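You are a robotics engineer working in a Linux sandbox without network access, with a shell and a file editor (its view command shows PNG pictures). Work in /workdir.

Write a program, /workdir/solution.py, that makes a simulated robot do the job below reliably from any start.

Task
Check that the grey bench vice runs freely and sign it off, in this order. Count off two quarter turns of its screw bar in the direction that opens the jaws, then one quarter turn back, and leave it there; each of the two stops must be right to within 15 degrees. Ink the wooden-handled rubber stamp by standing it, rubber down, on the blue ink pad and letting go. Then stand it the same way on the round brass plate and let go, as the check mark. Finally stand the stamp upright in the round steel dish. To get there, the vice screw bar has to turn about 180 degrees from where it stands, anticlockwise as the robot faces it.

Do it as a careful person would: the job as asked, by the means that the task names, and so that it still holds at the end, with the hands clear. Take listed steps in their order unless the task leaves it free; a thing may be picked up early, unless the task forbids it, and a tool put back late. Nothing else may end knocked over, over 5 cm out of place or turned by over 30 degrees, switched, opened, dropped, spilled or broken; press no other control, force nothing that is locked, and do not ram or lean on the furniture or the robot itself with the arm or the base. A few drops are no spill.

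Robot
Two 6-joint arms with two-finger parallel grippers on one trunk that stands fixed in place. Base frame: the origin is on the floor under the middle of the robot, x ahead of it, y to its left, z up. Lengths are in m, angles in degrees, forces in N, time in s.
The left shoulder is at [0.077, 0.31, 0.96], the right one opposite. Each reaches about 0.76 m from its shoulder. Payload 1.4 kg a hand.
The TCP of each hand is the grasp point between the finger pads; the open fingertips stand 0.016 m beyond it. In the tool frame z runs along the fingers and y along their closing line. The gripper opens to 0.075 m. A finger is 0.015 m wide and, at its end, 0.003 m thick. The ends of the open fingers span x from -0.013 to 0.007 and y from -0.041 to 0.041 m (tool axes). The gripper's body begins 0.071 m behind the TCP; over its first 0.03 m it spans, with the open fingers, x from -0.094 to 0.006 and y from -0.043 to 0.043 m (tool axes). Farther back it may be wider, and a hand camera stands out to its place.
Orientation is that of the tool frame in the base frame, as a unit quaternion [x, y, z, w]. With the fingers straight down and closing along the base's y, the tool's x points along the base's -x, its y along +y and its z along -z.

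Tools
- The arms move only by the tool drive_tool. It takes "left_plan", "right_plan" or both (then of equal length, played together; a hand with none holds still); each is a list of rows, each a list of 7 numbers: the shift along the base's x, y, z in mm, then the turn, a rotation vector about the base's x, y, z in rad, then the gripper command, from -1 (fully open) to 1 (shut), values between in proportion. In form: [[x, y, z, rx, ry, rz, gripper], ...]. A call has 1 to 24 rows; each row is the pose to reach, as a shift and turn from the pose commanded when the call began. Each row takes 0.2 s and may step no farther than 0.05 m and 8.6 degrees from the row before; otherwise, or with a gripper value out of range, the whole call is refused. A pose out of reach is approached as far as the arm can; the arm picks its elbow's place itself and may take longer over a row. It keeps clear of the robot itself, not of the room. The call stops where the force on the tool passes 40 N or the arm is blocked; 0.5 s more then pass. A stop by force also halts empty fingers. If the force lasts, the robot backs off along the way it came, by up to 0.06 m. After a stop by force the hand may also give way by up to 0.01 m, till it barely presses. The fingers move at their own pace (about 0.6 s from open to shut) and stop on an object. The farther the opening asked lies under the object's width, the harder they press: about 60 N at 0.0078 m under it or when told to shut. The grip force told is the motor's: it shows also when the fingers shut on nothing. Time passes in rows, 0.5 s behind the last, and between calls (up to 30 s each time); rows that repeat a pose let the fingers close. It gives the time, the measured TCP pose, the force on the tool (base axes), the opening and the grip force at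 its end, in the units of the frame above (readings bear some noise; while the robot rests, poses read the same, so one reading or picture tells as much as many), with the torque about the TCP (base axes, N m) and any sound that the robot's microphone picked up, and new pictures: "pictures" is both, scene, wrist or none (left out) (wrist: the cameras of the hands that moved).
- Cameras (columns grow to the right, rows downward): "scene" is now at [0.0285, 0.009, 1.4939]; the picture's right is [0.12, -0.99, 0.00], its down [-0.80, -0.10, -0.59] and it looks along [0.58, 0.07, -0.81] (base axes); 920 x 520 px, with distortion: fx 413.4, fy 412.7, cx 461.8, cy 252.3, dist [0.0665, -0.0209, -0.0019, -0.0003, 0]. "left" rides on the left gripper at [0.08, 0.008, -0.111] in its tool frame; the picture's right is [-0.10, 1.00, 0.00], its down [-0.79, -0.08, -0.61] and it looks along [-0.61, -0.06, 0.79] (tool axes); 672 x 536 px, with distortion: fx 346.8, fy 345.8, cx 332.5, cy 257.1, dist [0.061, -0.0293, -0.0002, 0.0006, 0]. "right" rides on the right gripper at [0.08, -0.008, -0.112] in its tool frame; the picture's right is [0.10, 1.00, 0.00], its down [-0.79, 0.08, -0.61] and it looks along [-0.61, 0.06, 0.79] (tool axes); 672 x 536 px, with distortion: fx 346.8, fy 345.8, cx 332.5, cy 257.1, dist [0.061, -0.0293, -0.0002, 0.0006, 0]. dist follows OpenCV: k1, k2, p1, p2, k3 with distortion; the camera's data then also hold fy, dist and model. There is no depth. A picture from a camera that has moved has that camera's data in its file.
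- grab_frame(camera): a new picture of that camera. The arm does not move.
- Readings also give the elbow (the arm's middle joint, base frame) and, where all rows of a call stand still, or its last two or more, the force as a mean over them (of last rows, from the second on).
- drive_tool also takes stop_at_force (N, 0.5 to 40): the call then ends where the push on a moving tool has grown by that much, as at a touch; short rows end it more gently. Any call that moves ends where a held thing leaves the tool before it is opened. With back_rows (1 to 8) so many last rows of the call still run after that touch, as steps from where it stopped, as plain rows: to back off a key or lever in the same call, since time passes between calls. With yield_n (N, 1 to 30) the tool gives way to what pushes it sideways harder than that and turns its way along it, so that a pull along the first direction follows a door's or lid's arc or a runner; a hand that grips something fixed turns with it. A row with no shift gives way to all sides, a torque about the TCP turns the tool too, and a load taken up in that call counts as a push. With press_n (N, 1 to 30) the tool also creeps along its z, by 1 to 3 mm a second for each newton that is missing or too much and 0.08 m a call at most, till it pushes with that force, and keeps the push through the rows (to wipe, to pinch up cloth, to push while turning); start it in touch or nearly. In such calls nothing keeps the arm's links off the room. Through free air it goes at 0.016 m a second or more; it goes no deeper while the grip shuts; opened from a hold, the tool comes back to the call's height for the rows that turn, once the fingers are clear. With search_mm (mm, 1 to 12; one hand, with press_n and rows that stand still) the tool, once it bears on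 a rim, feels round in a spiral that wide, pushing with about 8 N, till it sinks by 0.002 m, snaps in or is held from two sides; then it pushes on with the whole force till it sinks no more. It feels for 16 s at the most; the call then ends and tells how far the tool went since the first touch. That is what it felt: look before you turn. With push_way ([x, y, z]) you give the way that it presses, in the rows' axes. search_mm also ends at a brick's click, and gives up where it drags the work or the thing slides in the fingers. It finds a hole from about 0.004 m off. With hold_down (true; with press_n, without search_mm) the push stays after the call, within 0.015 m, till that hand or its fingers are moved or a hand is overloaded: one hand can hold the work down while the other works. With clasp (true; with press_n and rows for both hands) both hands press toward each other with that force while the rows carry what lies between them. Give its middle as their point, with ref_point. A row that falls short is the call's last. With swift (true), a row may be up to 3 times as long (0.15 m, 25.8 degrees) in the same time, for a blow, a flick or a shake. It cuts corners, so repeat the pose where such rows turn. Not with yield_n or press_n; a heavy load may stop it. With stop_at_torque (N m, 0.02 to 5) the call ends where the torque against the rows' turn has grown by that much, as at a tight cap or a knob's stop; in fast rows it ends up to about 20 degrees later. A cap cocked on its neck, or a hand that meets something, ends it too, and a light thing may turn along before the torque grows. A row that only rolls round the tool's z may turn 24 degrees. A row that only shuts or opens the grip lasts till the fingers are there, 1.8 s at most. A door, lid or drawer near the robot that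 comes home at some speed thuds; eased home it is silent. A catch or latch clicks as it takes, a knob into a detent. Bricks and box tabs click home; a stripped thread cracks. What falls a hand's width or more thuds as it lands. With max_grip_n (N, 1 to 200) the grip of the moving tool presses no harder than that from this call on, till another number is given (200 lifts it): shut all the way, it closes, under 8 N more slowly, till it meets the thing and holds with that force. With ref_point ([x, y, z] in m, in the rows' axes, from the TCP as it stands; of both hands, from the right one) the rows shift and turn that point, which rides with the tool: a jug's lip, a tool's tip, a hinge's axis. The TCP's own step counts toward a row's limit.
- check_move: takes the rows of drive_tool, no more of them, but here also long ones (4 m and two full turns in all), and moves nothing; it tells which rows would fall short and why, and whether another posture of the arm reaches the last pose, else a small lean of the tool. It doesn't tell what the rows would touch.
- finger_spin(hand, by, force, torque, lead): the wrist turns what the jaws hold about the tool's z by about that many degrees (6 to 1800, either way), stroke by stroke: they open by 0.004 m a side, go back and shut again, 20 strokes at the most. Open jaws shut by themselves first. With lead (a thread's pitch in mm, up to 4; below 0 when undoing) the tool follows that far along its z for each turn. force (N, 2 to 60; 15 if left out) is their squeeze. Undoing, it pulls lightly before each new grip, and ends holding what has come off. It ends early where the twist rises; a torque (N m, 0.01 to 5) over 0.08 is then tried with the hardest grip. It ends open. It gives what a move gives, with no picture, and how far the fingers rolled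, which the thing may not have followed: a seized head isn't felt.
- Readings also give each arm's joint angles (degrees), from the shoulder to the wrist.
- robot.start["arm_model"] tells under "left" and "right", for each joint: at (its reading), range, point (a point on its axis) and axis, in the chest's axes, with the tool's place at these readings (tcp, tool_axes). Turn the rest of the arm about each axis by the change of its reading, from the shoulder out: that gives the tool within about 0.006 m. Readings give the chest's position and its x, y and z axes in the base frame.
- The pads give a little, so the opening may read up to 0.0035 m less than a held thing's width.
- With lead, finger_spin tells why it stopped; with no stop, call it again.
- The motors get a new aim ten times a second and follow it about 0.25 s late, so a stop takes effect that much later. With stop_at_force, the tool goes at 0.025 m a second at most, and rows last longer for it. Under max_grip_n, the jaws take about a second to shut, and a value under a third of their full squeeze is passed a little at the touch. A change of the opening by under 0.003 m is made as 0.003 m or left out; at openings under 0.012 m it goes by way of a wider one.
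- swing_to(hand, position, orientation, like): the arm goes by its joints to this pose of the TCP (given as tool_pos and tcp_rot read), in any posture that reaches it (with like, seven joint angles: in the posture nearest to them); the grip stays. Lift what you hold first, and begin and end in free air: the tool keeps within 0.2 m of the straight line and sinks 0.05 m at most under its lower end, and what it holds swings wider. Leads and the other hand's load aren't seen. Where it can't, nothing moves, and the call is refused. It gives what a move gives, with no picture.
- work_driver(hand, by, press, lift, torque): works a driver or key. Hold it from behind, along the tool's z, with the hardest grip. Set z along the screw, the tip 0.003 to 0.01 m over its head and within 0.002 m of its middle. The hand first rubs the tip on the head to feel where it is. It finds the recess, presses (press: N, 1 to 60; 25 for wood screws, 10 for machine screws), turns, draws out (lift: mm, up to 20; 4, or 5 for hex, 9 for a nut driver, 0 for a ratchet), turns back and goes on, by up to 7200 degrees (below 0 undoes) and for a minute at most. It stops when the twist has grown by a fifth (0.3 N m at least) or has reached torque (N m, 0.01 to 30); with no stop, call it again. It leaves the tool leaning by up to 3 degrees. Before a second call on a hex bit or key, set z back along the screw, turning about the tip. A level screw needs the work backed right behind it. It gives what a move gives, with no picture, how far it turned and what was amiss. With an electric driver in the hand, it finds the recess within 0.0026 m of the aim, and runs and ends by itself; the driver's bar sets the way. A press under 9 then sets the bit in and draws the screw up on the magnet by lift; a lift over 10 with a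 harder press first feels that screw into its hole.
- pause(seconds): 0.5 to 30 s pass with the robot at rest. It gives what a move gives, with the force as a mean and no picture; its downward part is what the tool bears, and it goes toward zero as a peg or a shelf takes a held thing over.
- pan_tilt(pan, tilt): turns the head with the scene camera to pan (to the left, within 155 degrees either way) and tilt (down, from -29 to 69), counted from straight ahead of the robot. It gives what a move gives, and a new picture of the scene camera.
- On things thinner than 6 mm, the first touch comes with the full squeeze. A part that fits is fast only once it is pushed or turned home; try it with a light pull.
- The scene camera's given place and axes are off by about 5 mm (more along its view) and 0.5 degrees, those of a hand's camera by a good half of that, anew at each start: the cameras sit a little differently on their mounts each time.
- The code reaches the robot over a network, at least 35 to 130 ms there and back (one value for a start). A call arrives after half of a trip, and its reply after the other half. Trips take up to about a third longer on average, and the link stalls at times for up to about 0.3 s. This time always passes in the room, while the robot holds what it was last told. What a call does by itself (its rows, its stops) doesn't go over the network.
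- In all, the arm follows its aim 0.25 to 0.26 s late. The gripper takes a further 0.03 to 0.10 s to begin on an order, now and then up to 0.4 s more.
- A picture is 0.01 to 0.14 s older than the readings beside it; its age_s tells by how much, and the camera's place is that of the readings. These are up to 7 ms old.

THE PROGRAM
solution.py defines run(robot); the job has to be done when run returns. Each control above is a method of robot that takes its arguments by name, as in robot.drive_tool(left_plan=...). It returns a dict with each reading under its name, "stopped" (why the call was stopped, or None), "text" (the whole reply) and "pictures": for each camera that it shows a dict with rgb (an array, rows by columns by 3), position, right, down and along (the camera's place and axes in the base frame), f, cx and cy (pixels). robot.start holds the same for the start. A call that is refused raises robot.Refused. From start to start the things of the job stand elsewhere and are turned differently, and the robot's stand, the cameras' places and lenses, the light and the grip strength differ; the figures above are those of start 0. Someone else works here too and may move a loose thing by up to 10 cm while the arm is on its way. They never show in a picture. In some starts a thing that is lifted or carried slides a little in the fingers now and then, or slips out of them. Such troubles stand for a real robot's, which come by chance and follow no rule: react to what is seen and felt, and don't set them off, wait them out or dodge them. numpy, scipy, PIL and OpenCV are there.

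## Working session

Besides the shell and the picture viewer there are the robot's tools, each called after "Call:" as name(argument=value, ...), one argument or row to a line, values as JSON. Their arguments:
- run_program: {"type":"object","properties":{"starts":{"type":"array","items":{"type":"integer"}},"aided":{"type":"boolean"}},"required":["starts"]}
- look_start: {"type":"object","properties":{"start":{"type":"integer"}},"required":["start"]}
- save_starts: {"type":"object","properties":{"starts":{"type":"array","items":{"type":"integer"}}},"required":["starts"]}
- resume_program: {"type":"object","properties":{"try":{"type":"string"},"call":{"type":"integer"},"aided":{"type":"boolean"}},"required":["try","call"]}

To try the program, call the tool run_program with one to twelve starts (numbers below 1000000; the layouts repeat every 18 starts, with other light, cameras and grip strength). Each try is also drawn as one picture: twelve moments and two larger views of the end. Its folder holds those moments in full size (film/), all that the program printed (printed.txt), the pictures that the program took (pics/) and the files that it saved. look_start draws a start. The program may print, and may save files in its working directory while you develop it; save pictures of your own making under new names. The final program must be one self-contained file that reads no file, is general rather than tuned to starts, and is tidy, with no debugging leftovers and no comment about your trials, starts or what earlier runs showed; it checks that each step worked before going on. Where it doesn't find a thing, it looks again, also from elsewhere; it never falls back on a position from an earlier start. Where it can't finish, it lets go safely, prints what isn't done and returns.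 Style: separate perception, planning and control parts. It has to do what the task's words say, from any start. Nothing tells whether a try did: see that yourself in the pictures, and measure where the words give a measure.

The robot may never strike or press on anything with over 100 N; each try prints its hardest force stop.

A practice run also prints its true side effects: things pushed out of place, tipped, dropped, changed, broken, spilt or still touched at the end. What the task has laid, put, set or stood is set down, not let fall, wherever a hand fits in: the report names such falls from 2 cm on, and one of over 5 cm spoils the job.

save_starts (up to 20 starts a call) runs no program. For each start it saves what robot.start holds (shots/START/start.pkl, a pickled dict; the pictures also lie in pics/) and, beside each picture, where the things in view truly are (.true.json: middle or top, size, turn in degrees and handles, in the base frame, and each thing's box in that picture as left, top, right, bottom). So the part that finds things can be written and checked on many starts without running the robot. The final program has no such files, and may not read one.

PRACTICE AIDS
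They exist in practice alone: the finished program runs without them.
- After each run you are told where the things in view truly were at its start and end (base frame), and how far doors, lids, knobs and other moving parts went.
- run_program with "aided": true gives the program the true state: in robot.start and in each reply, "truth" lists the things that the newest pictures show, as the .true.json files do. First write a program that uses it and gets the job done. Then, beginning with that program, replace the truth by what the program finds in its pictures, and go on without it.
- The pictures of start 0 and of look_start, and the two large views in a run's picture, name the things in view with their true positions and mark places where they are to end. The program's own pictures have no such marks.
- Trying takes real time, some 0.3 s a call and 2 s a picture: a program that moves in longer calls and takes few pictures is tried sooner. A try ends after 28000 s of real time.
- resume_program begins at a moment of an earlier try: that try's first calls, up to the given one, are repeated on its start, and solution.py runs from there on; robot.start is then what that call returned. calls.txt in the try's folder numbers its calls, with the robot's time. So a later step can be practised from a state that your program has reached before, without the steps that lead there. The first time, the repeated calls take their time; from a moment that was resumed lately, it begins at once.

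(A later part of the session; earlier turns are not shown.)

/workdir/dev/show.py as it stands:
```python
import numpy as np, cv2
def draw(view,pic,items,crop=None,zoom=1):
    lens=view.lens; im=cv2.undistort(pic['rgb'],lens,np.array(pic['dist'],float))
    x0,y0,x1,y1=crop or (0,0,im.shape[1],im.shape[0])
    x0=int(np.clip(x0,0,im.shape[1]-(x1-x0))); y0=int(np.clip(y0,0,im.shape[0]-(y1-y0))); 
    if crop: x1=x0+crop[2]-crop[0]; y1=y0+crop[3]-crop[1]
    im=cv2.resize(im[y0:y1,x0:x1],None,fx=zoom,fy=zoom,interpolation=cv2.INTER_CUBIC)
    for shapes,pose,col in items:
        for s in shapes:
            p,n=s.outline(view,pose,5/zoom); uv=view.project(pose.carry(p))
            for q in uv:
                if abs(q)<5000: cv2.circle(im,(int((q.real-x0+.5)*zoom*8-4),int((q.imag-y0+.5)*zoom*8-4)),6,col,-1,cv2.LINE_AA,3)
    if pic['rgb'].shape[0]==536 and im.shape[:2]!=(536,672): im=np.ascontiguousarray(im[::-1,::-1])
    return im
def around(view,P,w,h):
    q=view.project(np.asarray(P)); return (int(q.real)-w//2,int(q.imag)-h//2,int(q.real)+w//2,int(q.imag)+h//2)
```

```bash
cd /workdir && cat dev/b_see.py
```

```text
# ======================================================================================
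# Perception
# ======================================================================================

# Hue and its tolerance in degrees, and the saturation from which a pixel counts in full.
COLOURS = {"wood": (54.0, 11.0, 0.40), "brass": (82.0, 23.0, 0.36), "felt": (-120.0, 30.0, 0.36)}


class View:
    """One picture without its distortion and colour cast, and the edges in it.

    Places and directions in the picture are complex numbers: column + 1j * row.
    """

    def __init__(self, picture):
        self.lens = np.array([[picture["f"], 0, picture["cx"]], [0, picture["fy"], picture["cy"]], [0, 0, 1]])
        axes = Rotation.from_matrix(np.column_stack([picture["right"], picture["down"], picture["along"]]))
        self.camera = Pose(np.array(picture["position"], float), axes.as_matrix())
        height, width = picture["rgb"].shape[:2]
        columns, rows = cv2.initUndistortRectifyMap(self.lens, np.array(picture["dist"], float), None,
                                                    self.lens, (width, height), cv2.CV_32FC1)
        self.valid = (np.abs(columns - width / 2) < width / 2 - 3) & (np.abs(rows - height / 2) < height / 2 - 3)
        self.valid[[0, -1]] = self.valid[:, [0, -1]] = False
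        rgb = cv2.remap(picture["rgb"].astype(np.float32), columns, rows, cv2.INTER_LINEAR, None, cv2.BORDER_REPLICATE)
        rgb = cv2.GaussianBlur(rgb, (0, 0), 0.7)
        self.grey, logs = rgb.mean(-1), np.log(rgb + 10)
        tint = (logs[..., 0] - logs[..., 1]) + 1j * (logs[..., 1] - logs[..., 2])
        self.tint = tint - self.colour_cast(tint)
        self.cues = {"light": 2 * np.log(self.grey + 25)}
        for name, (hue, tolerance, full) in COLOURS.items():
            off = wrap(np.degrees(np.angle(self.tint)) - hue) / tolerance
            self.cues[name] = np.clip(np.abs(self.tint) / full * 1.5 - 0.5, 0, 1) * np.clip(1.5 - 1.5 * off ** 2, 0, 1)
        self.fields = {}

    def colour_cast(self, tint):
        """The tint of the grey bench top."""
        spots = self.project(grid(np.arange(0.42, 0.9, 0.004), np.arange(-0.6, 0.4, 0.004), [BENCH_Z]))
        spots = spots[self.read(self.valid, spots)]
        tints, weights = self.read(tint, spots), np.clip(self.read(self.grey, spots) - 20, 0, 80)
        cast = 0j
        for width in (0.2, 0.12, 0.08, 0.06):
            near = weights * np.exp(-np.abs((tints - cast) / width) ** 2)
            cast = np.sum(near * tints) / (np.sum(near) + 1e-6)
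        return cast

    def project(self, points):
        seen = (points - self.camera.p) @ (self.camera.R @ self.lens.T)
        return (seen[..., 0] + 1j * seen[..., 1]) / np.maximum(seen[..., 2], 0.01)

    def scale(self, place):
        """Pixels to the metre at a place."""
        return self.lens[0, 0] / max((place - self.camera.p) @ self.camera.R[:, 2], 0.05)

    @staticmethod
    def read(image, spots):
        return image[np.clip(spots.imag + 0.5, 0, image.shape[0] - 1).astype(np.int32),
                     np.clip(spots.real + 0.5, 0, image.shape[1] - 1).astype(np.int32)]

    def hide(self, parts):
        """Disregard what these convex bodies cover."""
        covered = np.zeros(self.valid.shape, np.uint8)
        for part in parts:
            spots = self.project(part)
            cv2.fillConvexPoly(covered, cv2.convexHull(np.column_stack([spots.real, spots.imag]).astype(np.int32)), 1)
        self.valid &= covered == 0
        self.fields = {}

    def edges(self, cue, blur, spots, normals):
        """How clearly an edge with these outward normals lies at these spots, from -1 to 1.

        A named cue has to fall outward; the cue None takes any edge or line of brightness.
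        """
        blur = max(round(2 * blur) / 2, 0.5)
        if (cue, blur) not in self.fields:
            def smooth(image):
                return cv2.GaussianBlur(image.astype(np.float32), (0, 0), blur)

            down, right = np.gradient(smooth(self.cues[cue]) if cue else self.cues["light"])
            slope = -(right + 1j * down)
            if cue:
                slope *= 2.5 * np.hypot(blur, 1)
                field = slope / np.hypot(np.abs(slope), 0.5)
            else:
                twice = slope ** 2
                field = (smooth(twice.real) + 1j * smooth(twice.imag)) / (smooth(np.abs(twice)) + 0.02 / blur)
            self.fields[cue, blur] = field * self.valid
        return (self.read(self.fields[cue, blur], spots) * np.conj(normals if cue else normals ** 2)).real


def grid(xs, ys, zs):
    return np.stack(np.meshgrid(xs, ys, zs, indexing="ij"), -1).reshape(-1, 3)


def box(x, y, z):
    return grid(x, y, z).astype(float)


def lathe(profile, axis=2, sides=24):
    """Points of a round body; the profile lists pairs of place along the axis and radius."""
    angles = np.arange(sides) * 2 * np.pi / sides
    rings = [np.column_stack([radius * np.cos(angles), radius * np.sin(angles), np.full(sides, at)])
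             for at, radius in profile]
    return np.roll(np.concatenate(rings), axis + 1, axis=1)


@dataclass
class Shape:
    """Convex parts, given by their points, whose joint silhouette stands out by a cue.

    Only the stretches of the silhouette between the two heights count.
    """
    cue: str
    parts: list
    heights: tuple = (-np.inf, np.inf)

    def outline(self, view, pose, step):
        """Points of the silhouette, step pixels apart, in the thing's frame; and their normals."""
        rims = []
        for part in self.parts:
            spots = view.project(pose.carry(part))
            order = cv2.convexHull(np.column_stack([spots.real, spots.imag]).astype(np.float32), returnPoints=False)[:, 0]
            sides = np.roll(spots[order], -1) - spots[order]
            rims.append((part[order], spots[order], np.abs(sides), -1j * sides / (np.abs(sides) + 1e-9)))
        points, normals = [], []
        for index, (corners, _, lengths, outward) in enumerate(rims):
            ends = np.cumsum(lengths)
            at = np.arange(step / 2, ends[-1], step)
            side = np.searchsorted(ends, at)
            share = ((ends[side] - at) / lengths[side])[:, None]
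            along = share * corners[side] + (1 - share) * np.roll(corners, -1, 0)[side]
            spots = view.project(pose.carry(along))
            free = (along[:, 2] > self.heights[0]) & (along[:, 2] < self.heights[1])
            for _, others, _, faces in rims[:index] + rims[index + 1:]:
                free &= ((spots[:, None] + outward[side, None] - others) * np.conj(faces)).real.max(1) > 0
            points.append(along[free])
            normals.append(outward[side][free])
        return np.concatenate(points), np.concatenate(normals)


@dataclass
class Match:
    pose: Pose
    score: float


def search(view, shapes, poses, shifts, step, keep=1):
    """The best matches among the given poses, each tried at all of the shifts."""
    matches = []
    for pose in poses:
        blur, scores, total = 0.6 * step * view.scale(pose.p), 0.0, 0
        for shape in shapes:
            points, normals = shape.outline(view, pose, 2 * blur)
            spots = view.project(pose.carry(points) + shifts[:, None])
            scores, total = scores + view.edges(shape.cue, blur, spots, normals).sum(1), total + len(points)
        matches.append(Match(pose.shifted(shifts[np.argmax(scores)]), scores.max() / total))
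    return sorted(matches, key=lambda match: -match.score)[:keep]


def refine(view, shapes, pose, expected, spread, reach):
    """Draw the outlines onto the edges near them.

    The pose is held to the expected one by its spread: x, y, z and the turns about them.
    """
    spread = np.array([*spread[:3], *np.radians(spread[3:])])
    scale, ticks = view.scale(pose.p), np.linspace(-1, 1, 15)
    for width in np.geomspace(max(reach * scale, 4.0), max(0.0015 * scale, 2.5), 12):
        stiffness = np.diag(spread ** -2.0)
        pull = stiffness @ np.r_[expected.p - pose.p, turn_of(expected.R @ pose.R.T)]
        clear = []
        for shape in shapes:
            points, normals = shape.outline(view, pose, max(0.0015 * scale, 1.5))
            places = pose.carry(points)
            spots = view.project(places)
            found = view.edges(shape.cue, width / 5, spots[:, None] + width * ticks * normals[:, None], normals[:, None])
            votes = np.maximum(found, 0) ** 8 * np.exp(-2 * ticks ** 2) + 1e-12
            offsets = width * (votes @ ticks) / votes.sum(1)
            trust = votes.max(1) ** 0.25 / (1 + (2.5 * offsets / width) ** 2) / (10 * width)
            nudges = [np.broadcast_to(axis, places.shape) for axis in np.eye(3)] + \
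                     [np.cross(axis, places - pose.p) for axis in np.eye(3)]
            slopes = np.array([((view.project(places + 1e-4 * nudge) - spots) * np.conj(normals)).real / 1e-4
                               for nudge in nudges])
            stiffness += (slopes * trust) @ slopes.T
            pull += (slopes * trust) @ offsets
            clear.append(found[:, 3:-3].max(1)[view.read(view.valid, spots)])
        change = np.linalg.solve(stiffness, pull)
        pose = Pose(pose.p + change[:3], turn(change[3:]) @ pose.R)
    clear = np.concatenate(clear)
    return Match(pose, float(np.maximum(clear, 0).sum() / max(len(clear), 50)))


def rounded_block(half_length, half_width, bottom, top, edge):
    return np.concatenate([box([-half_length + a, half_length - a], [-half_width + b, half_width - b], [bottom + c, top - c])
                           for a, b, c in ((0, edge, edge), (edge, 0, edge), (edge, edge, 0))])


STAMP_PARTS = [
    rounded_block(0.0302, 0.0147, 0.004, 0.0174, 0.002), lathe([(0.0174, 0.0084), (0.0358, 0.0067)]),
    lathe([(0.0358, 0.0067), (0.0538, 0.0136), (0.0595, 0.0153), (0.0690, 0.0137), (0.0741, 0.0067), (0.0764, 0.001)])]
STAMP = [Shape("wood", STAMP_PARTS), Shape("light", STAMP_PARTS, (-1, 0.0065)),
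         Shape(None, [box([-0.0295, 0.0295], [-0.014, 0.014], [0.0167]), *STAMP_PARTS[1:]])]
STAMP_HULL = [box([-0.035, 0.035], [-0.020, 0.020], [-0.004, 0.023]), lathe([(0.02, 0.012), (0.06, 0.02), (0.082, 0.016)])]
PAD = [Shape("felt", [box([-0.0492, 0.0492], [-0.0305, 0.0305], [0])])]
PLATE = [Shape("brass", [lathe([(0, 0.0495), (-0.006, 0.0495)], sides=48)])]
DISH = [Shape(None, [lathe([(0.027, DISH_RADIUS)], sides=48)]), Shape("light", [lathe([(0, 0.0617)], sides=48)])]
VICE_PARTS = [
    np.concatenate([box([0.018], [-0.0365, 0.0365], [-0.02, 0.0335]), box([0.0395, 0.07], [-0.0365, 0.0365], [-0.02, 0.078])]),
    box([0.0625, 0.1005], [-0.0735, 0.0735], [0.0535, 0.078]),
    box([0.09, 0.111], [-0.04, 0.04], [-0.02, 0.078]), box([0.09, 0.1805], [-0.036, 0.036], [-0.02, 0.033]),
    np.concatenate([box([0.086, 0.182], [-0.083, 0.083], [-0.046, -0.031]), box([0.074, 0.194], [-0.071, 0.071], [-0.046, -0.031])])]
HUB = lathe([(-0.013, 0.0135), (0.018, 0.0135)], 0)
ROD = lathe([(0.016, 0.004), (0.071, 0.004)], 1, 12)
BALL = lathe([(0.071, 0.003), (0.0745, 0.0056), (0.078, 0.0056), (0.083, 0.001)], 1, 12)
VICE = [Shape(None, VICE_PARTS, (-0.015, 1)), Shape(None, VICE_PARTS, (-1, -0.025)),
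        Shape(None, [box([0.0395], [-0.0365, 0.0365], [0.0779, 0.078])]), Shape(None, [HUB])]


def bar_shape(angle):
    """The screw bar in the vice's frame, turned anticlockwise from level."""
    spun = Pose(np.array([-SCREW_PITCH * angle / 360, 0, 0]), about([-1, 0, 0], angle))
    return [Shape(None, [spun.carry(part * [1, end, 1]) for part in (ROD, BALL) for end in (1, -1)])]


def find_near(view, shapes, expected, spread, yaws=(0.0,), reach=0.03):
    """The best match within reach of an expected pose, as the camera sees it."""
    step, ray = 0.003, unit(expected.p - view.camera.p)
    across = np.arange(-reach, reach + step / 2, step)
    sideways = unit(np.cross(ray, UP))
    shifts = grid(across, across, [0]) @ np.array([sideways, np.cross(ray, sideways), ray])
    poses = [Pose(expected.p + depth * spread[0] * ray, about(UP, yaw) @ expected.R)
             for yaw in yaws for depth in (-2, -1, 0, 1, 2)]
    matches = [refine(view, shapes, match.pose, expected, spread, 0.005)
               for match in search(view, shapes, poses, shifts, step, keep=5)]
    return max(matches, key=lambda match: match.score - 0.01 * np.sum(((match.pose.p - expected.p) / spread[:3]) ** 2))


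def find_on_bench(view, shapes, poses, step=0.005):
    """The best match anywhere in the work area for a thing that rests in one of these poses."""
    places = grid(*(np.arange(*limits, step) for limits in WORK_AREA), [0])
    if shapes[0].cue in COLOURS:
        heart = poses[0].p + poses[0].R[2] @ np.concatenate(shapes[0].parts).mean(0) * UP
        coloured = cv2.blur(view.cues[shapes[0].cue], (int(0.05 * view.scale(heart + places.mean(0))),) * 2)
        places = places[view.read(coloured, view.project(places + heart)) > 0.1]
    tiles = np.floor(places[:, 0] / 0.18) + 100 * np.floor(places[:, 1] / 0.18)
    matches = [Match(poses[0], 0.0)]
    for tile in np.unique(tiles):
        middle = places[tiles == tile].mean(0)
        matches += search(view, shapes, [pose.shifted(middle) for pose in poses], places[tiles == tile] - middle, step, 2)
    matches = sorted(matches, key=lambda match: -match.score)[:4]
    return max((refine(view, shapes, match.pose, match.pose, ON_BENCH, step) for match in matches),
               key=lambda match: match.score)


ON_BENCH = (0.02, 0.02, 0.0005, 0.3, 0.3, 30.0)


def bar_angle(view, vice, expected):
    """The bar's angle within an eighth of a turn of an expected one, and how well it stands out."""
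    angles = expected + np.arange(-45.0, 45.5, 1.0)
    scores = np.array([search(view, bar_shape(angle), [vice], np.zeros((1, 3)), 0.0025)[0].score for angle in angles])
    scores = np.maximum(scores - np.median(scores), 0)
    peak = np.abs(angles - angles[np.argmax(scores)]) < 8
    return float(np.average(angles[peak], weights=scores[peak] ** 2)), scores.max(), scores[np.abs(angles - angles[np.argmax(scores)]) > 14].max()
```

```bash
cd /workdir && cat dev/c_plan.py dev/d_arm.py
```

```text
# ======================================================================================
# Planning
# ======================================================================================

class Kinematics:
    """Closed-form model of one arm: a swivel, three parallel hinges and a two-axis wrist."""

    def __init__(self, start, hand):
        model, joints = start["arm_model"][hand], [0, 1, 3, 4, 5, 6]
        chest = np.array(start["chest position"])
        self.at = np.array(model["at"])[joints]
        self.limits = np.array(model["range"])[joints]
        self.points = np.array(model["point"])[joints] + chest
        self.axes = unit(np.array(model["axis"])[joints])
        self.tool = Pose(np.array(model["tcp"]) + chest, np.array(model["tool_axes"]).T)
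        swivel, shoulder, elbow, hinge, bend, roll = self.points
        wrist = bend + self.axes[4] * ((roll - bend) @ self.axes[4])
        forearm = hinge - elbow
        self.mirror = np.sign(self.axes[0, 2])
        self.base = np.array([swivel[0], swivel[1], shoulder[2]])
        self.setback = np.linalg.norm((shoulder - swivel)[:2])
        self.links = [np.linalg.norm(v) for v in (elbow - shoulder, forearm, wrist - hinge)]
        self.wrist = self.tool.R.T @ (wrist - self.tool.p)
        self.kink = self.at[1] + self.at[2] - np.degrees(np.arctan2(np.hypot(*forearm[:2]), forearm[2]))

    def forward(self, angles):
        moved = Pose(np.zeros(3))
        for point, axis, change in zip(self.points, self.axes, angles - self.at):
            spin = about(axis, change)
            moved = moved @ Pose(point - spin @ point, spin)
        return moved @ self.tool

    def inverse(self, pose):
        """Joint angles, and by how far the arm is short of full stretch."""
        upper, fore, last = self.links
        wrist = pose.p + pose.R @ self.wrist - self.base
        out = unit(wrist * [1, 1, 0])
        across = np.cross(UP, out)
        side = np.sum(pose.R[..., 2] * across, -1)
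        link = unit(pose.R[..., 2] - side[..., None] * across)
        hinge = wrist - last * link
        ahead, height = np.sum(hinge * out, -1) - self.setback, hinge[..., 2]
        span = np.hypot(ahead, height)
        bend = np.arccos(np.clip((span ** 2 - upper ** 2 - fore ** 2) / (2 * upper * fore), -1, 1))
        q2 = np.degrees(np.arctan2(ahead, height) - np.arctan2(fore * np.sin(bend), upper + fore * np.cos(bend)))
        q3 = np.degrees(bend) + self.kink
        q4 = wrap(np.degrees(np.arctan2(np.sum(link * out, -1), link[..., 2])) - q2 - q3)
        pivot = np.cross(across, link)
        q1, q5, q6 = self.mirror * np.degrees([
            np.arctan2(out[..., 1], out[..., 0]), -np.arcsin(np.clip(side, -1, 1)),
            np.arctan2(-np.sum(pose.R[..., 1] * pivot, -1), np.sum(pose.R[..., 0] * pivot, -1))])
        return np.stack([q1, q2, q3, q4, 90 + q5, q6], -1), upper + fore - span

    def room(self, pose):
        """Least room to a joint's limit in degrees; 2 mm of reach count as one degree."""
        angles, slack = self.inverse(pose)
        limits = np.minimum(angles - self.limits[:, 0], self.limits[:, 1] - angles).min(-1)
        return np.minimum(limits, slack / 0.002)

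    def heading_to(self, point):
        return float(np.degrees(np.arctan2(point[1] - self.base[1], point[0] - self.base[0])))

    def sweep(self, start, goal):
        """Poses on the way from one pose to another by evenly turning joints."""
        first, last = self.inverse(start)[0], self.inverse(goal)[0]
        count = int(np.ceil(np.abs(last - first).max() / 5)) + 1
        return [self.forward(first + (last - first) * k / count) for k in range(1, count)] + [goal]


# The open hand as balls in the tool frame: x, y, z, radius.
HAND_BALLS = np.array([
    [0.000, 0.038, 0.008, 0.008], [0.000, -0.038, 0.008, 0.008],
    [-0.012, 0.046, -0.030, 0.020], [-0.012, -0.046, -0.030, 0.020],
    [-0.022, 0.052, -0.060, 0.028], [-0.022, -0.052, -0.060, 0.028],
    [-0.044, 0.000, -0.100, 0.055], [-0.044, 0.000, -0.166, 0.045],
    [0.040, 0.000, -0.120, 0.015], [0.088, 0.000, -0.121, 0.024]])

KNOB_IN_HAND = np.array([-0.003, 0.0, -0.002])
STANDOFF = 0.07                  # a grasp begins and ends this far back along the fingers
TRAVEL_Z = 1.06                  # height at which an empty hand passes over everything
TILTS = np.arange(20.0, 61.0, 5.0)
HEADINGS = np.arange(-120.0, 121.0, 5.0)
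PAD_SKEW = 10.0                  # the stamp may stand this much askew on the pad


def clearance(pose, layout):
    """Least distance between the open hand and the bench or the things on it."""
    balls = pose.p[..., None, :] + np.einsum("...ij,kj->...ki", pose.R, HAND_BALLS[:, :3])
    height = balls[..., 2]
    gaps = [height - BENCH_Z]
    for thing, inner, outer, top in ((layout.pad, 0.0, 0.125, PAD_Z + 0.002),
                                     (layout.plate, 0.0, PLATE_RADIUS, PLATE_Z),
                                     (layout.dish, DISH_RADIUS - 0.008, DISH_RADIUS, DISH_RIM_Z)):
        if thing is not None:
            radius = np.linalg.norm(balls[..., :2] - thing.p[:2], axis=-1)
            gaps.append(np.hypot(np.maximum(0, np.maximum(inner - radius, radius - outer)),
                                 np.maximum(0, height - top)))
    if layout.vice is not None:
        local = (balls - layout.vice.p) @ layout.vice.R
        for middle, half in (([0.085, 0, 0], [0.10, 0.040, 0.085]), ([0.075, 0, 0], [0.03, 0.078, 0.076])):
            gaps.append(np.linalg.norm(np.maximum(np.abs(local - middle) - half, 0), axis=-1))
    return (np.min(gaps, 0) - HAND_BALLS[:, 3]).min(-1)


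def park_pose(arm):
    heading = -50.0 * arm.mirror
    place = arm.base * [1, 1, 0] + about(UP, heading) @ [0.30, 0, TRAVEL_Z]
    return Pose(place, tool_axes(heading, 30.0))


def overhead(pose):
    """The pose at travelling height from which the hand comes down to a given one."""
    lifted = pose.backed(STANDOFF + 0.02)
    rise = np.maximum(TRAVEL_Z - lifted.p[..., 2], 0)
    return Pose(lifted.p + rise[..., None] * UP, turn(-0.2 * pose.R[..., 1]) @ pose.R)


def knob_grasp(foot, axes):
    """Tool pose that takes the knob of a stamp standing on a given point."""
    return Pose(foot + KNOB_Z * UP - axes @ KNOB_IN_HAND, axes)


def grasp_costs(arm, foot, layout):
    """Cost of holding a standing stamp at each tilt and heading; infinite where it can't be."""
    tilt, heading = np.meshgrid(TILTS, HEADINGS, indexing="ij")
    axes = tool_axes(heading.ravel(), tilt.ravel()).reshape(tilt.shape + (3, 3))
    grasp = knob_grasp(foot, axes)
    flat = Pose(grasp.p.reshape(-1, 3), axes.reshape(-1, 3, 3))
    poses = [flat, flat.shifted(0.055 * UP), flat.backed(STANDOFF), overhead(flat)]
    room = np.min([arm.room(pose) for pose in poses], 0).reshape(tilt.shape)
    clear = np.min([clearance(pose, layout) for pose in poses], 0).reshape(tilt.shape)
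    aside = np.abs(heading - arm.heading_to(foot))
    cost = (0.15 * np.maximum(0, 18 - room) + 100 * np.maximum(0, 0.03 - clear)
            + 0.01 * np.abs(tilt - 35) + (aside / 60) ** 2)
    return np.where((room > 6) & (clear > 0.010) & (aside < 80), cost, np.inf)


@dataclass
class Transfer:
    """One carry of the stamp: the hand, the tool's axes at the grasp, and where to."""
    hand: str
    axes: np.ndarray
    goal: Pose
    final: bool


def transfer_costs(start, end):
    """For two sets of grasp costs: the cheapest carry for each change of the stamp's yaw.

    Changes go in steps of HEADINGS, modulo the half turn that leaves the stamp the same.
    Gives the costs and the (hand, tilt, first heading, last heading) that they belong to.
    """
    steps = int(round(180 / (HEADINGS[1] - HEADINGS[0])))
    first, last = np.meshgrid(np.arange(len(HEADINGS)), np.arange(len(HEADINGS)), indexing="ij")
    change = (last - first) % steps
    costs, ways = np.full(steps, np.inf), [None] * steps
    for hand in start:
        both = start[hand][:, :, None] + end[hand][:, None, :]
        best, tilt = both.min(0) + np.abs(HEADINGS[last] - HEADINGS[first]) / 200, both.argmin(0)
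        for i, j in zip(*np.nonzero(np.isfinite(best))):
            if best[i, j] < costs[change[i, j]]:
                costs[change[i, j]] = best[i, j]
                ways[change[i, j]] = (hand, TILTS[tilt[i, j]], HEADINGS[i], HEADINGS[j])
    return costs, ways


def plan_transfer(arms, layout, target, aligned):
    """The next carry that brings the stamp to a target (in line with it, if aligned).

    Where no single grasp serves at both ends, the stamp goes by way of a bare spot of the
    bench, at which it is taken anew, once or twice, by either hand.
    """
    stamp, step, regrasp = layout.stamp, HEADINGS[1] - HEADINGS[0], 6.0

    def costs_at(foot):
        return {hand: grasp_costs(arm, foot, layout) for hand, arm in arms.items()}

    def transfer(way, foot, final):
        hand, tilt, first, last = way
        return Transfer(hand, tool_axes(first, tilt), standing(*foot, stamp.yaw + last - first), final)

    def chained(carry, onward):
        """Cost to the end from each yaw, by one carry and what follows it."""
        return np.array([np.min(carry + np.roll(onward, -k)) for k in range(len(carry))])

    here, there = costs_at(stamp.p), costs_at(target.p)
    direct, ways = transfer_costs(here, there)
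    skew = np.abs(wrap(stamp.yaw + step * np.arange(len(direct)) - target.yaw, 180)) * aligned
    ending = np.where(skew <= PAD_SKEW, (skew / 6) ** 2, np.inf)
    best = np.argmin(direct + ending)
    least, choice = (direct + ending)[best], None
    if np.isfinite(least):
        choice = transfer(ways[best], target.p, True)
    if least < regrasp:
        return choice
    for spot in layout.bare:
        between = costs_at(spot)
        first, ways = transfer_costs(here, between)
        onward = chained(transfer_costs(between, there)[0], ending)
        onward = np.minimum(onward, regrasp + chained(transfer_costs(between, between)[0], onward))
        total = first + regrasp + onward
        if total.min() < least:
            least, choice = total.min(), transfer(ways[np.argmin(total)], spot, False)
    return choice


def bar_grasp(vice, angle, fingers, end):
    """Tool pose that pinches one end (0 or 1) of the screw bar when it stands at an angle."""
    slope = np.radians(angle - 180.0 * end)
    outward = vice.R @ [0, -np.cos(slope), np.sin(slope)]
    closing = unit(np.cross(outward, fingers))
    hub = vice.carry([-SCREW_PITCH * angle / 360, 0, 0])
    return Pose(hub + (BAR_BALL - 0.008) * outward + 0.002 * fingers,
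                np.column_stack([np.cross(closing, fingers), closing, fingers]))


def plan_crank(arm, vice):
    """Direction of the fingers, as square to the bar's plane as the joints allow all round."""
    best, choice = -np.inf, None
    for tilt in (40.0, 44.0, 48.0, 52.0):
        for heading in vice.yaw + np.arange(-25.0, 26.0, 5.0):
            fingers = tool_axes(heading, tilt)[:, 2]
            poses = [bar_grasp(vice, angle, fingers, 0) for angle in np.arange(0, 191, 10.0)]
            room = min(min(arm.room(pose), arm.room(pose.backed(0.04))) for pose in poses)
            merit = min(room, 10) + 0.3 * tilt - 0.1 * abs(heading - vice.yaw)
            if room > 3 and merit > best:
                best, choice = merit, fingers
    return choice


# ======================================================================================
# Control
# ======================================================================================

FULL_GAP = 0.075


class Arm:
    """One arm. Keeps track of the commanded pose, which drive_tool's rows start from."""

    def __init__(self, robot, hand):
        self.robot, self.hand = robot, hand
        self.model = Kinematics(robot.start, hand)
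        self.reply = robot.start
        self.aim = self.pose
        self.opening = FULL_GAP

    @property
    def pose(self):
        return Pose(np.array(self.reply[self.hand + "_tool_pos"]),
                    Rotation.from_quat(self.reply[self.hand + "_tcp_rot"]).as_matrix())

    @property
    def gap(self):
        return self.reply[self.hand + "_finger_gap"]

    def follow(self, poses, step=0.04, opening=None, hold=0, **options):
        """Go through the poses in straight lines. True if nothing cut the move short."""
        if opening is not None:
            self.opening = opening
        way = [self.aim]
        for pose in poses:
            begin = way[-1]
            count = int(np.ceil(max(np.linalg.norm(pose.p - begin.p) / step,
                                    np.linalg.norm(turn_of(pose.R @ begin.R.T)) / (3.3 * step), 1e-6)))
            way += [begin.toward(pose, k / count) for k in range(1, count + 1)]
        way = way[1:] + way[-1:] * hold
        for first in range(0, len(way), 24):
            part = way[first:first + 24]
            rows = [[*(1000 * (pose.p - self.aim.p)).tolist(), *turn_of(pose.R @ self.aim.R.T).tolist(),
                     1 - 2 * self.opening / FULL_GAP] for pose in part]
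            self.reply = self.robot.drive_tool(**{self.hand + "_plan": rows}, **options)
            if self.reply["stopped"] or "out of reach" in self.reply["text"]:
                self.aim = self.pose
                return False
            self.aim = part[-1]
        return True

    def settle(self, goal, within=0.0015, tries=4):
        """Take up the sag and the friction of the joints till the readings are at the goal."""
        for _ in range(tries):
            error = goal.p - self.pose.p
            if np.linalg.norm(error) < within or np.linalg.norm(self.aim.p + error - goal.p) > 0.02:
                break
            if not self.follow([self.aim.shifted(error)], step=0.01):
                break
        return np.linalg.norm(goal.p - self.pose.p)

    def set_fingers(self, opening, **options):
        return self.follow([self.aim], opening=opening, hold=3, **options)
```

```bash
cd /workdir && cat dev/rec.py dev/e4.py dev/env.py dev/data.py dev/load.py
```

```text
import pickle
np.set_printoptions(precision=4,suppress=True,linewidth=170)
class Recorder:
    def __init__(s,robot): s._r=robot; s.start=robot.start; s.Refused=robot.Refused; s.log=[('start','start',robot.start)]; s.tag=''; s.truth=robot.start.get('truth')
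    def __getattr__(s,n):
        f=getattr(s._r,n)
        def call(**k):
            rep=f(**k); s.log.append((n,s.tag,rep))
            if rep.get('truth'): s.truth=rep['truth']
            if rep['stopped']: print('STOP',s.tag,rep['stopped'])
            for l in rep['text'].split('\n'):
                if 'reach' in l or 'sound' in l or 'heard' in l: print('NOTE',s.tag,l)
            return rep
        return call
    def save(s):
        out=[]
        for n,t,r in s.log:
            r=dict(r); r['pictures']={c:{**{k:v for k,v in p.items() if k!='rgb'},'png':cv2.imencode('.png',p['rgb'])[1]} for c,p in (r.get('pictures') or {}).items()}
            out.append((n,t,r))
        pickle.dump(out,open('log.pkl','wb'))
def true_layout(things,L=None):
    g=lambda n,k='centre':next((t for t in things if t['name']==n and k in t),None)
    L=replace(L) if L else Layout()
    t=g('vice screw bar')
    if t and L.vice is None: L.vice=Pose(np.array(t['handles'][0]))
    t=g('rubber stamp')
    if t: L.stamp=standing(*t['centre'][:2],t['foot_top_z'][0],t['yaw'])
    t=g('ink pad','top')
    if t: L.pad=standing(*t['top'],t['yaw'])
    t=g('brass blanking plate')
    if t: L.plate=standing(*t['centre'][:2],PLATE_Z)
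    t=g('steel parts dish')
    if t: L.dish=standing(*t['centre'][:2],DISH_FLOOR_Z)
    return L
def tr(things,n):
    t=next((t for t in things if t['name']==n),None)
    return t and {k:v for k,v in t.items() if k in('centre','yaw','tilt','foot_top_z','now')}
def fake_bare(L):
    P=[]
    for x in np.arange(L.vice.p[0]+0.115,L.vice.p[0]+0.3,0.025):
        for y in np.arange(-0.3,L.vice.p[1]-0.14,0.025):
            p=np.array([x,y,BENCH_Z]); d=lambda t:np.linalg.norm((p-t.p)[:2])
            if d(L.plate)>0.095 and d(L.dish)>0.125 and d(L.pad)>0.11: P.append(p)
    return np.array(P)
def run(robot):
    r=Recorder(robot)
    try: job(r)
    finally: r.save()
def job(r):
    A={h:Arm(r,h) for h in('left','right')}; M={h:a.model for h,a in A.items()}
    def pic(tag,cam,what='rubber stamp'):
        r.tag=tag; rep=r.grab_frame(camera=cam); print(tag,cam,'t',rep.get('time_s'),tr(rep['truth'],what)); return rep
    def go(a,pose): a.follow(a.model.sweep(a.aim,pose))
    for a in A.values():
        a.follow([a.aim.shifted(0.10*UP)]); go(a,park_pose(a.model))
    r.tag='survey'; r.pan_tilt(pan=0,tilt=56); L=true_layout(r.truth)
    a=A['left']; f=plan_crank(a.model,L.vice); at=lambda th:bar_grasp(L.vice,th,f,0)
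    view=Pose(L.vice.p+[-0.035,0,0.075],tool_axes(0.5*a.model.heading_to(L.vice.p),45))
    high=Pose(L.vice.p*[1,1,0]+[-0.04,0,TRAVEL_Z],tool_axes(0.5*a.model.heading_to(L.vice.p),35))
    go(a,high); a.follow([view],opening=0.04); pic('viceview','left','vice screw bar')
    a.follow([at(0).backed(0.04)]); pic('vicepre','left','vice screw bar')
    a.follow([at(0)],step=0.015); a.settle(at(0)); a.set_fingers(0,max_grip_n=20); print('gap',a.gap)
    for a0,a1 in((0,90),(90,165),(165,183),(183,135),(135,88)):
        a.follow([at(t) for t in np.linspace(a0,a1,int(abs(a1-a0)/5)+1)[1:]]); p=a.pose.p-L.vice.p
        print('hand',np.degrees(np.arctan2(p[2],-p[1]))%360,np.hypot(p[1],p[2]),p[0],a.gap)
        if a1>90: pic('bar%d'%a1,'scene','vice screw bar')
    a.set_fingers(0.04,max_grip_n=200); a.follow([at(90).backed(0.04)],step=0.015)
    a.follow([view.shifted([-0.02,0,0.01])]); pic('viceend','left','vice screw bar'); a.follow([high],opening=FULL_GAP); go(a,park_pose(a.model))
    for name in('pad','plate','dish'):
        for k in range(4):
            pic('survey','scene'); L=true_layout(r.truth,L); L.bare=fake_bare(L)
            T=plan_transfer(M,L,getattr(L,name),name=='pad'); a=A[T.hand]
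            g=knob_grasp(L.stamp.p,T.axes); go(a,overhead(g)); a.follow([g.backed(STANDOFF)]); rep=pic('pre',T.hand)
            L2=true_layout(rep['truth'],L)
            if np.linalg.norm(L2.stamp.p-L.stamp.p)>0.005:
                print('MOVED',L.stamp.p,L2.stamp.p); a.follow([overhead(g)]); go(a,park_pose(a.model)); continue
            a.follow([g],step=0.02); print('settle',a.settle(g)); pic('around',T.hand)
            a.set_fingers(0); print('gap',a.gap,a.reply[T.hand+'_grip_force'])
            e=knob_grasp(T.goal.p,about(UP,T.goal.yaw-L.stamp.yaw)@T.axes)
            z=(DISH_RIM_Z if name=='dish' else PAD_Z)+0.025
            a.follow([g.shifted((z-L.stamp.p[2])*UP)],step=0.02); a.settle(g.shifted((z-L.stamp.p[2])*UP),0.006,2); print('gap',a.gap)
            a.follow([e.shifted((z-T.goal.p[2])*UP+a.aim.p-a.pose.p)],step=0.025); rep=pic('hover_'+name*T.final,T.hand); print('gap',a.gap)
            L2=true_layout(rep['truth'],L)
            for n in('pad','plate','dish'):
                if np.linalg.norm(getattr(L2,n).p-getattr(L,n).p)>0.005:
                    print('MOVED',n,getattr(L2,n).p-getattr(L,n).p)
                    if n==name: e=e.shifted(getattr(L2,n).p-getattr(L,n).p); a.follow([e.shifted((z-T.goal.p[2])*UP)])
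            a.follow([e.shifted(0.012*UP)],step=0.015); print('settle',a.settle(e.shifted(0.012*UP))); pic('low_'+name*T.final,T.hand)
            for k in range(3):
                a.follow([a.aim.shifted(-(0.010 if k==0 else 0.004)*UP)],step=0.005); print('  down',a.pose.p-e.p,a.aim.p-e.p,a.reply[T.hand+'_contact_force'])
            a.set_fingers(FULL_GAP); print('  opened',a.pose.p-e.p); a.follow([e.backed(STANDOFF)],step=0.02); pic('after_'+name*T.final,T.hand)
            a.follow([overhead(e)]); go(a,park_pose(a.model))
            if T.final: break
    pic('survey','scene')
import sys,time; sys.path.insert(0,'/workdir/dev')
for f in('a_head','b_see','c_plan'): exec(open(f'/workdir/dev/{f}.py').read())
from data import *
from show import *
np.set_printoptions(precision=4,suppress=True,linewidth=170)
def truths(T):
    g=lambda n,k='centre':next((t for t in T if t['name']==n and k in t),None); o={}
    t=g('vice screw bar')
    if t: o['vice']=Pose(np.array(t['handles'][0])); o['angle']=t['now']
    t=g('rubber stamp')
    if t:
        up=unit(np.array(t['handles'][0])-t['centre']) if t['tilt']>8 else UP
        o['stamp']=standing(*(np.array(t['centre'])-0.039*up),t['yaw']); o['tilt']=t['tilt']
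    t=g('ink pad','top')
    if t: o['pad']=standing(*t['top'],t['yaw'])
    t=g('brass blanking plate')
    if t: o['plate']=standing(*t['centre'][:2],PLATE_Z)
    t=g('steel parts dish')
    if t: o['dish']=standing(*t['centre'][:2],DISH_FLOOR_Z)
    return o
import sys,pickle,json,glob,os; sys.path.insert(0,'/workdir/dev')
from load import *
def items(runs=None):
    """(name, tag, camera, picture, truth, last readings)"""
    for run in runs or sorted(os.path.basename(os.path.dirname(p)) for p in glob.glob('/workdir/runs/*/log.pkl') if '/00[234]' not in p and os.path.basename(os.path.dirname(p))>='005'):
        last=None
        for i,(n,t,r) in enumerate(load(run)):
            if 'left_tool_pos' in r: last=r
            for c,p in r['pictures'].items():
                yield f'{run}#{i}',t,c,p,r.get('truth'),last
def shots(starts):
    for s in starts:
        r=pickle.load(open(f'/workdir/shots/{s}/start.pkl','rb'))
        j=json.load(open(glob.glob(f'/workdir/shots/{s}/pics/*scene*.true.json')[0]))
        yield f'shot{s}','start','scene',r['pictures']['scene'],(j if isinstance(j,list) else j.get('things',j)),r
import pickle, cv2, numpy as np
def load(run):
    log=pickle.load(open(f'/workdir/runs/{run}/log.pkl','rb'))
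    for n,t,r in log:
        for p in r['pictures'].values(): p['rgb']=cv2.imdecode(p.pop('png'),1)
    return log
def sheet(ims,cols,scale=1,out='/workdir/pics/sheet.png'):
    L=[]
    for tag,im in ims:
        if im.shape[:2]==(536,672): im=im[::-1,::-1]
        im=cv2.resize(np.ascontiguousarray(im[...,::-1]),None,fx=scale,fy=scale,interpolation=cv2.INTER_AREA if scale<1 else cv2.INTER_CUBIC)
        cv2.putText(im,tag,(4,14),0,0.45,(0,255,0),1); L.append(im)
    H=max(i.shape[0] for i in L); W=max(i.shape[1] for i in L)
    g=np.zeros((H*((len(L)+cols-1)//cols),W*cols,3),np.uint8)
    for k,i in enumerate(L): g[k//cols*H:k//cols*H+i.shape[0],k%cols*W:k%cols*W+i.shape[1]]=i
    cv2.imwrite(out,g)
```

View /workdir/start0/pics/000_scene.png

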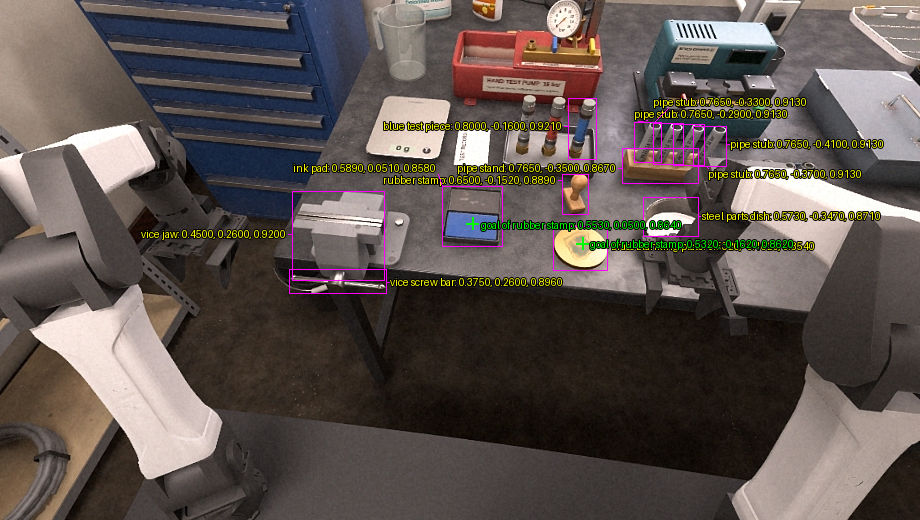

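```bash
cd /workdir && cat dev/show.py dev/t19.py dev/t18.py; ls runs/006_start2 runs/006_start2/film | head -40; cat runs/006_start2/printed.txt | head -70
```

```text
import numpy as np, cv2
def draw(view,pic,items,crop=None,zoom=1):
    lens=view.lens; im=cv2.undistort(pic['rgb'],lens,np.array(pic['dist'],float))
    x0,y0,x1,y1=crop or (0,0,im.shape[1],im.shape[0])
    x0=int(np.clip(x0,0,im.shape[1]-(x1-x0))); y0=int(np.clip(y0,0,im.shape[0]-(y1-y0))); 
    if crop: x1=x0+crop[2]-crop[0]; y1=y0+crop[3]-crop[1]
    im=cv2.resize(im[y0:y1,x0:x1],None,fx=zoom,fy=zoom,interpolation=cv2.INTER_CUBIC)
    for shapes,pose,col in items:
        for s in shapes:
            p,n=s.outline(view,pose,5/zoom); uv=view.project(pose.carry(p))
            for q in uv:
                if abs(q)<5000: cv2.circle(im,(int((q.real-x0+.5)*zoom*8-4),int((q.imag-y0+.5)*zoom*8-4)),6,col,-1,cv2.LINE_AA,3)
    if pic['rgb'].shape[0]==536 and im.shape[:2]!=(536,672): im=np.ascontiguousarray(im[::-1,::-1])
    return im
def around(view,P,w,h):
    q=view.project(np.asarray(P)); return (int(q.real)-w//2,int(q.imag)-h//2,int(q.real)+w//2,int(q.imag)+h//2)
exec(open('dev/env.py').read())
SH=dict(stamp=STAMP,pad=PAD,plate=PLATE,dish=DISH); E={}; rng=np.random.default_rng(0)
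for name,tag,c,p,T,last in items():
    if c=='scene' or not tag.startswith(('pre','hover_p','hover_d')): continue
    v=View(p); tr=truths(T); n='stamp' if tag=='pre' else tag[6:]
    if n!='stamp':
        m=find_near(v,STAMP,tr['stamp'],(.008,.008,.008,3,3,4)); v.hide([m.pose.carry(q) for q in STAMP_HULL])
    for d in (0,.03,.05,.08):
        a=rng.uniform(0,7); e=Pose(tr[n].p+d*np.array([np.cos(a),np.sin(a),0]),about(UP,rng.normal(0,2+d*150))@tr[n].R)
        m=find_near(v,SH[n],e,(.010,.010,.008,3,3,6),(-8,0,8) if n in('pad','stamp') else (0,))
        if d==0: ref=m.pose
        ok=np.linalg.norm(m.pose.p-ref.p)<.008
        E.setdefault((n,ok,d),[]).append((round(m.score,2),int(1000*np.linalg.norm(m.pose.p-ref.p)),int(1000*(m.pose.p[2]-e.p[2]))))
for k,e in sorted(E.items()): print(k,len(e),sorted(e)[:4] if k[1] else sorted(e)[::-1][:5])
exec(open('dev/env.py').read())
rng=np.random.default_rng(1); cur=None; E={}
for name,tag,c,p,T,last in items():
    if not tag.startswith(('survey','bar','viceend','viceview')) or c=='right': continue
    v=View(p); tr=truths(T); run=name.split('#')[0]; a0=tr['angle']+rng.normal(0,8)*(tr['angle']>1)
    if run!=cur:
        cur=run; V=find_on_bench(v,VICE+bar_shape(0),[standing(0,0,HUB_Z,y) for y in(-8,0,8)],.008).pose
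    P=V
    if c=='left': P=find_near(v,VICE+bar_shape(a0),V,(.01,.01,.01,3,3,3),(-4,0,4)).pose
    a,s,o=bar_angle(v,P,a0); E.setdefault((c,int(round(tr['angle']/45)*45)),[]).append([a-tr['angle'],s,o/s])
for k,e in sorted(E.items()): print(k,len(e),np.mean(e,0).round(2),np.std(e,0).round(2),np.max(e,0).round(2),np.min(e,0).round(2))
runs/006_start2:
calls.txt
film
film.png
log.pkl
pics
printed.txt
solution.py

runs/006_start2/film:
00_0s.png
01_15s.png
02_32s.png
03_40s.png
04_52s.png
05_70s.png
06_84s.png
07_103s.png
08_117s.png
09_138s.png
10_158s.png
11_173s.png
viceview left t None {'centre': [0.375, 0.21, 0.896], 'now': -0.0}
vicepre left t None {'centre': [0.375, 0.21, 0.896], 'now': -0.0}
gap 0.0102
STOP vicepre stopped in row 18 (left hand): the held thing left the tool; the commanded pose is now the measured one
hand 79.81897269821268 0.07863822225864471 0.0049000000000000155 0.0105
hand 123.58208465436991 0.07358111170674171 0.004599999999999993 0.0173
bar165 scene t None {'centre': [0.373, 0.21, 0.896], 'now': 121.6}
STOP bar165 stopped in row 2 (left hand): the force on the tool passed its limit at 46 N (the readings are from after the stop); the commanded pose is now the measured one
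hand 119.15555301465291 0.07717849441392338 0.0031999999999999806 0.0177
bar183 scene t None {'centre': [0.373, 0.21, 0.896], 'now': 122.2}
STOP bar183 stopped in row 3 (left hand): the force on the tool passed its limit at 44 N (the readings are from after the stop); the commanded pose is now the measured one
hand 119.08300349180125 0.07838277872083893 0.0029000000000000137 0.0177
bar135 scene t None {'centre': [0.373, 0.21, 0.896], 'now': 121.9}
hand 116.46249320872295 0.0749531186809461 0.009000000000000008 0.0129
viceend left t None {'centre': [0.373, 0.21, 0.896], 'now': 118.4}
survey scene t None {'centre': [0.654, -0.11, 0.889], 'yaw': 178.0, 'tilt': 0, 'foot_top_z': [0.85, 0.928]}
pre right t None {'centre': [0.654, -0.11, 0.889], 'yaw': 178.0, 'tilt': 0, 'foot_top_z': [0.85, 0.928]}
settle 0.0006457777589568164
around right t None {'centre': [0.654, -0.11, 0.889], 'yaw': 178.0, 'tilt': 0, 'foot_top_z': [0.85, 0.928]}
gap 0.0296 55.6
gap 0.0296
hover_ right t None {'centre': [0.594, -0.124, 0.915], 'yaw': 137.0, 'tilt': 1, 'foot_top_z': [0.875, 0.955]}
gap 0.0296
settle 0.0014611275377868014
low_ right t None {'centre': [0.589, -0.126, 0.898], 'yaw': 137.0, 'tilt': 1, 'foot_top_z': [0.859, 0.938]}
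  down [-0.0039 -0.0019  0.0047] [-0.0007 -0.0022  0.0131] [5.3, 2.7, 0.2]
  down [-0.0033 -0.0015  0.0033] [-0.0007 -0.0022  0.0091] [3.1, 2.3, 0.6]
  down [-0.0021 -0.0013  0.0029] [-0.0007 -0.0022  0.0051] [2.6, 2.0, 1.3]
  opened [-0.0019 -0.0011  0.003 ]
after_ right t None {'centre': [0.588, -0.127, 0.889], 'yaw': 137.0, 'tilt': 0, 'foot_top_z': [0.85, 0.928]}
survey scene t None {'centre': [0.588, -0.127, 0.889], 'yaw': 137.0, 'tilt': 0, 'foot_top_z': [0.85, 0.928]}
pre right t None {'centre': [0.588, -0.127, 0.889], 'yaw': 137.0, 'tilt': 0, 'foot_top_z': [0.85, 0.928]}
settle 0.003845181209742154
around right t None {'centre': [0.588, -0.127, 0.889], 'yaw': 137.0, 'tilt': 0, 'foot_top_z': [0.85, 0.928]}
gap 0.0299 55.4
gap 0.0299
hover_pad right t None {'centre': [0.527, 0.037, 0.934], 'yaw': 118.0, 'tilt': 1, 'foot_top_z': [0.895, 0.974]}
gap 0.0299
settle 0.00036570529207446853
low_pad right t None {'centre': [0.527, 0.037, 0.915], 'yaw': 118.0, 'tilt': 1, 'foot_top_z': [0.876, 0.955]}
  down [0.0006 0.0005 0.0028] [ 0.0021  0.0002 -0.0024] [0.6, 0.8, 1.5]
  down [0.0015 0.0009 0.0001] [ 0.0021  0.0002 -0.0064] [0.5, 0.3, 0.8]
  down [0.0036 0.0027 0.0001] [ 0.0021  0.0002 -0.0104] [2.8, 2.0, 2.6]
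  opened [ 0.003   0.0017 -0.003 ]
after_pad right t None {'centre': [0.532, 0.041, 0.903], 'yaw': 118.0, 'tilt': 0, 'foot_top_z': [0.864, 0.942]}
survey scene t None {'centre': [0.532, 0.041, 0.903], 'yaw': 118.0, 'tilt': 0, 'foot_top_z': [0.864, 0.942]}
pre right t None {'centre': [0.532, 0.041, 0.903], 'yaw': 118.0, 'tilt': 0, 'foot_top_z': [0.864, 0.942]}
settle 0.004293973836387235
around right t None {'centre': [0.532, 0.041, 0.903], 'yaw': 118.0, 'tilt': 0, 'foot_top_z': [0.864, 0.942]}
gap 0.0289 56.3
gap 0.0289
hover_plate right t None {'centre': [0.48, -0.102, 0.931], 'yaw': 118.0, 'tilt': 1, 'foot_top_z': [0.892, 0.97]}
gap 0.0289
settle 0.0013501869685349933
low_plate right t None {'centre': [0.482, -0.107, 0.918], 'yaw': 118.0, 'tilt': 1, 'foot_top_z': [0.879, 0.958]}
  down [-0.0012 -0.0016  0.0039] [ 0.0014 -0.0016  0.0009] [-0.7, 0.2, 2.6]
  down [-0.0016 -0.0016 -0.0001] [ 0.0014 -0.0016 -0.0031] [-0.4, 0.4, 1.3]
  down [-0.0015 -0.0014 -0.0037] [ 0.0014 -0.0016 -0.0071] [0.7, 0.7, 1.9]
  opened [-0.0016 -0.0015 -0.0038]
after_plate right t None {'centre': [0.482, -0.108, 0.898], 'yaw': 118.0, 'tilt': 0, 'foot_top_z': [0.859, 0.937]}
survey scene t None {'centre': [0.482, -0.108, 0.898], 'yaw': 118.0, 'tilt': 0, 'foot_top_z': [0.859, 0.937]}
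pre right t None {'centre': [0.482, -0.108, 0.898], 'yaw': 118.0, 'tilt': 0, 'foot_top_z': [0.859, 0.937]}
settle 0.0014205499540603911
around right t None {'centre': [0.482, -0.108, 0.898], 'yaw': 118.0, 'tilt': 0, 'foot_top_z': [0.859, 0.937]}
gap 0.0296 55.8
gap 0.0296
hover_dish right t None {'centre': [0.587, -0.286, 0.969], 'yaw': 113.0, 'tilt': 0, 'foot_top_z': [0.93, 1.008]}
gap 0.0292
settle 0.0016769191037149403
low_dish right t None {'centre': [0.591, -0.286, 0.917], 'yaw': 113.0, 'tilt': 0, 'foot_top_z': [0.878, 0.957]}
```

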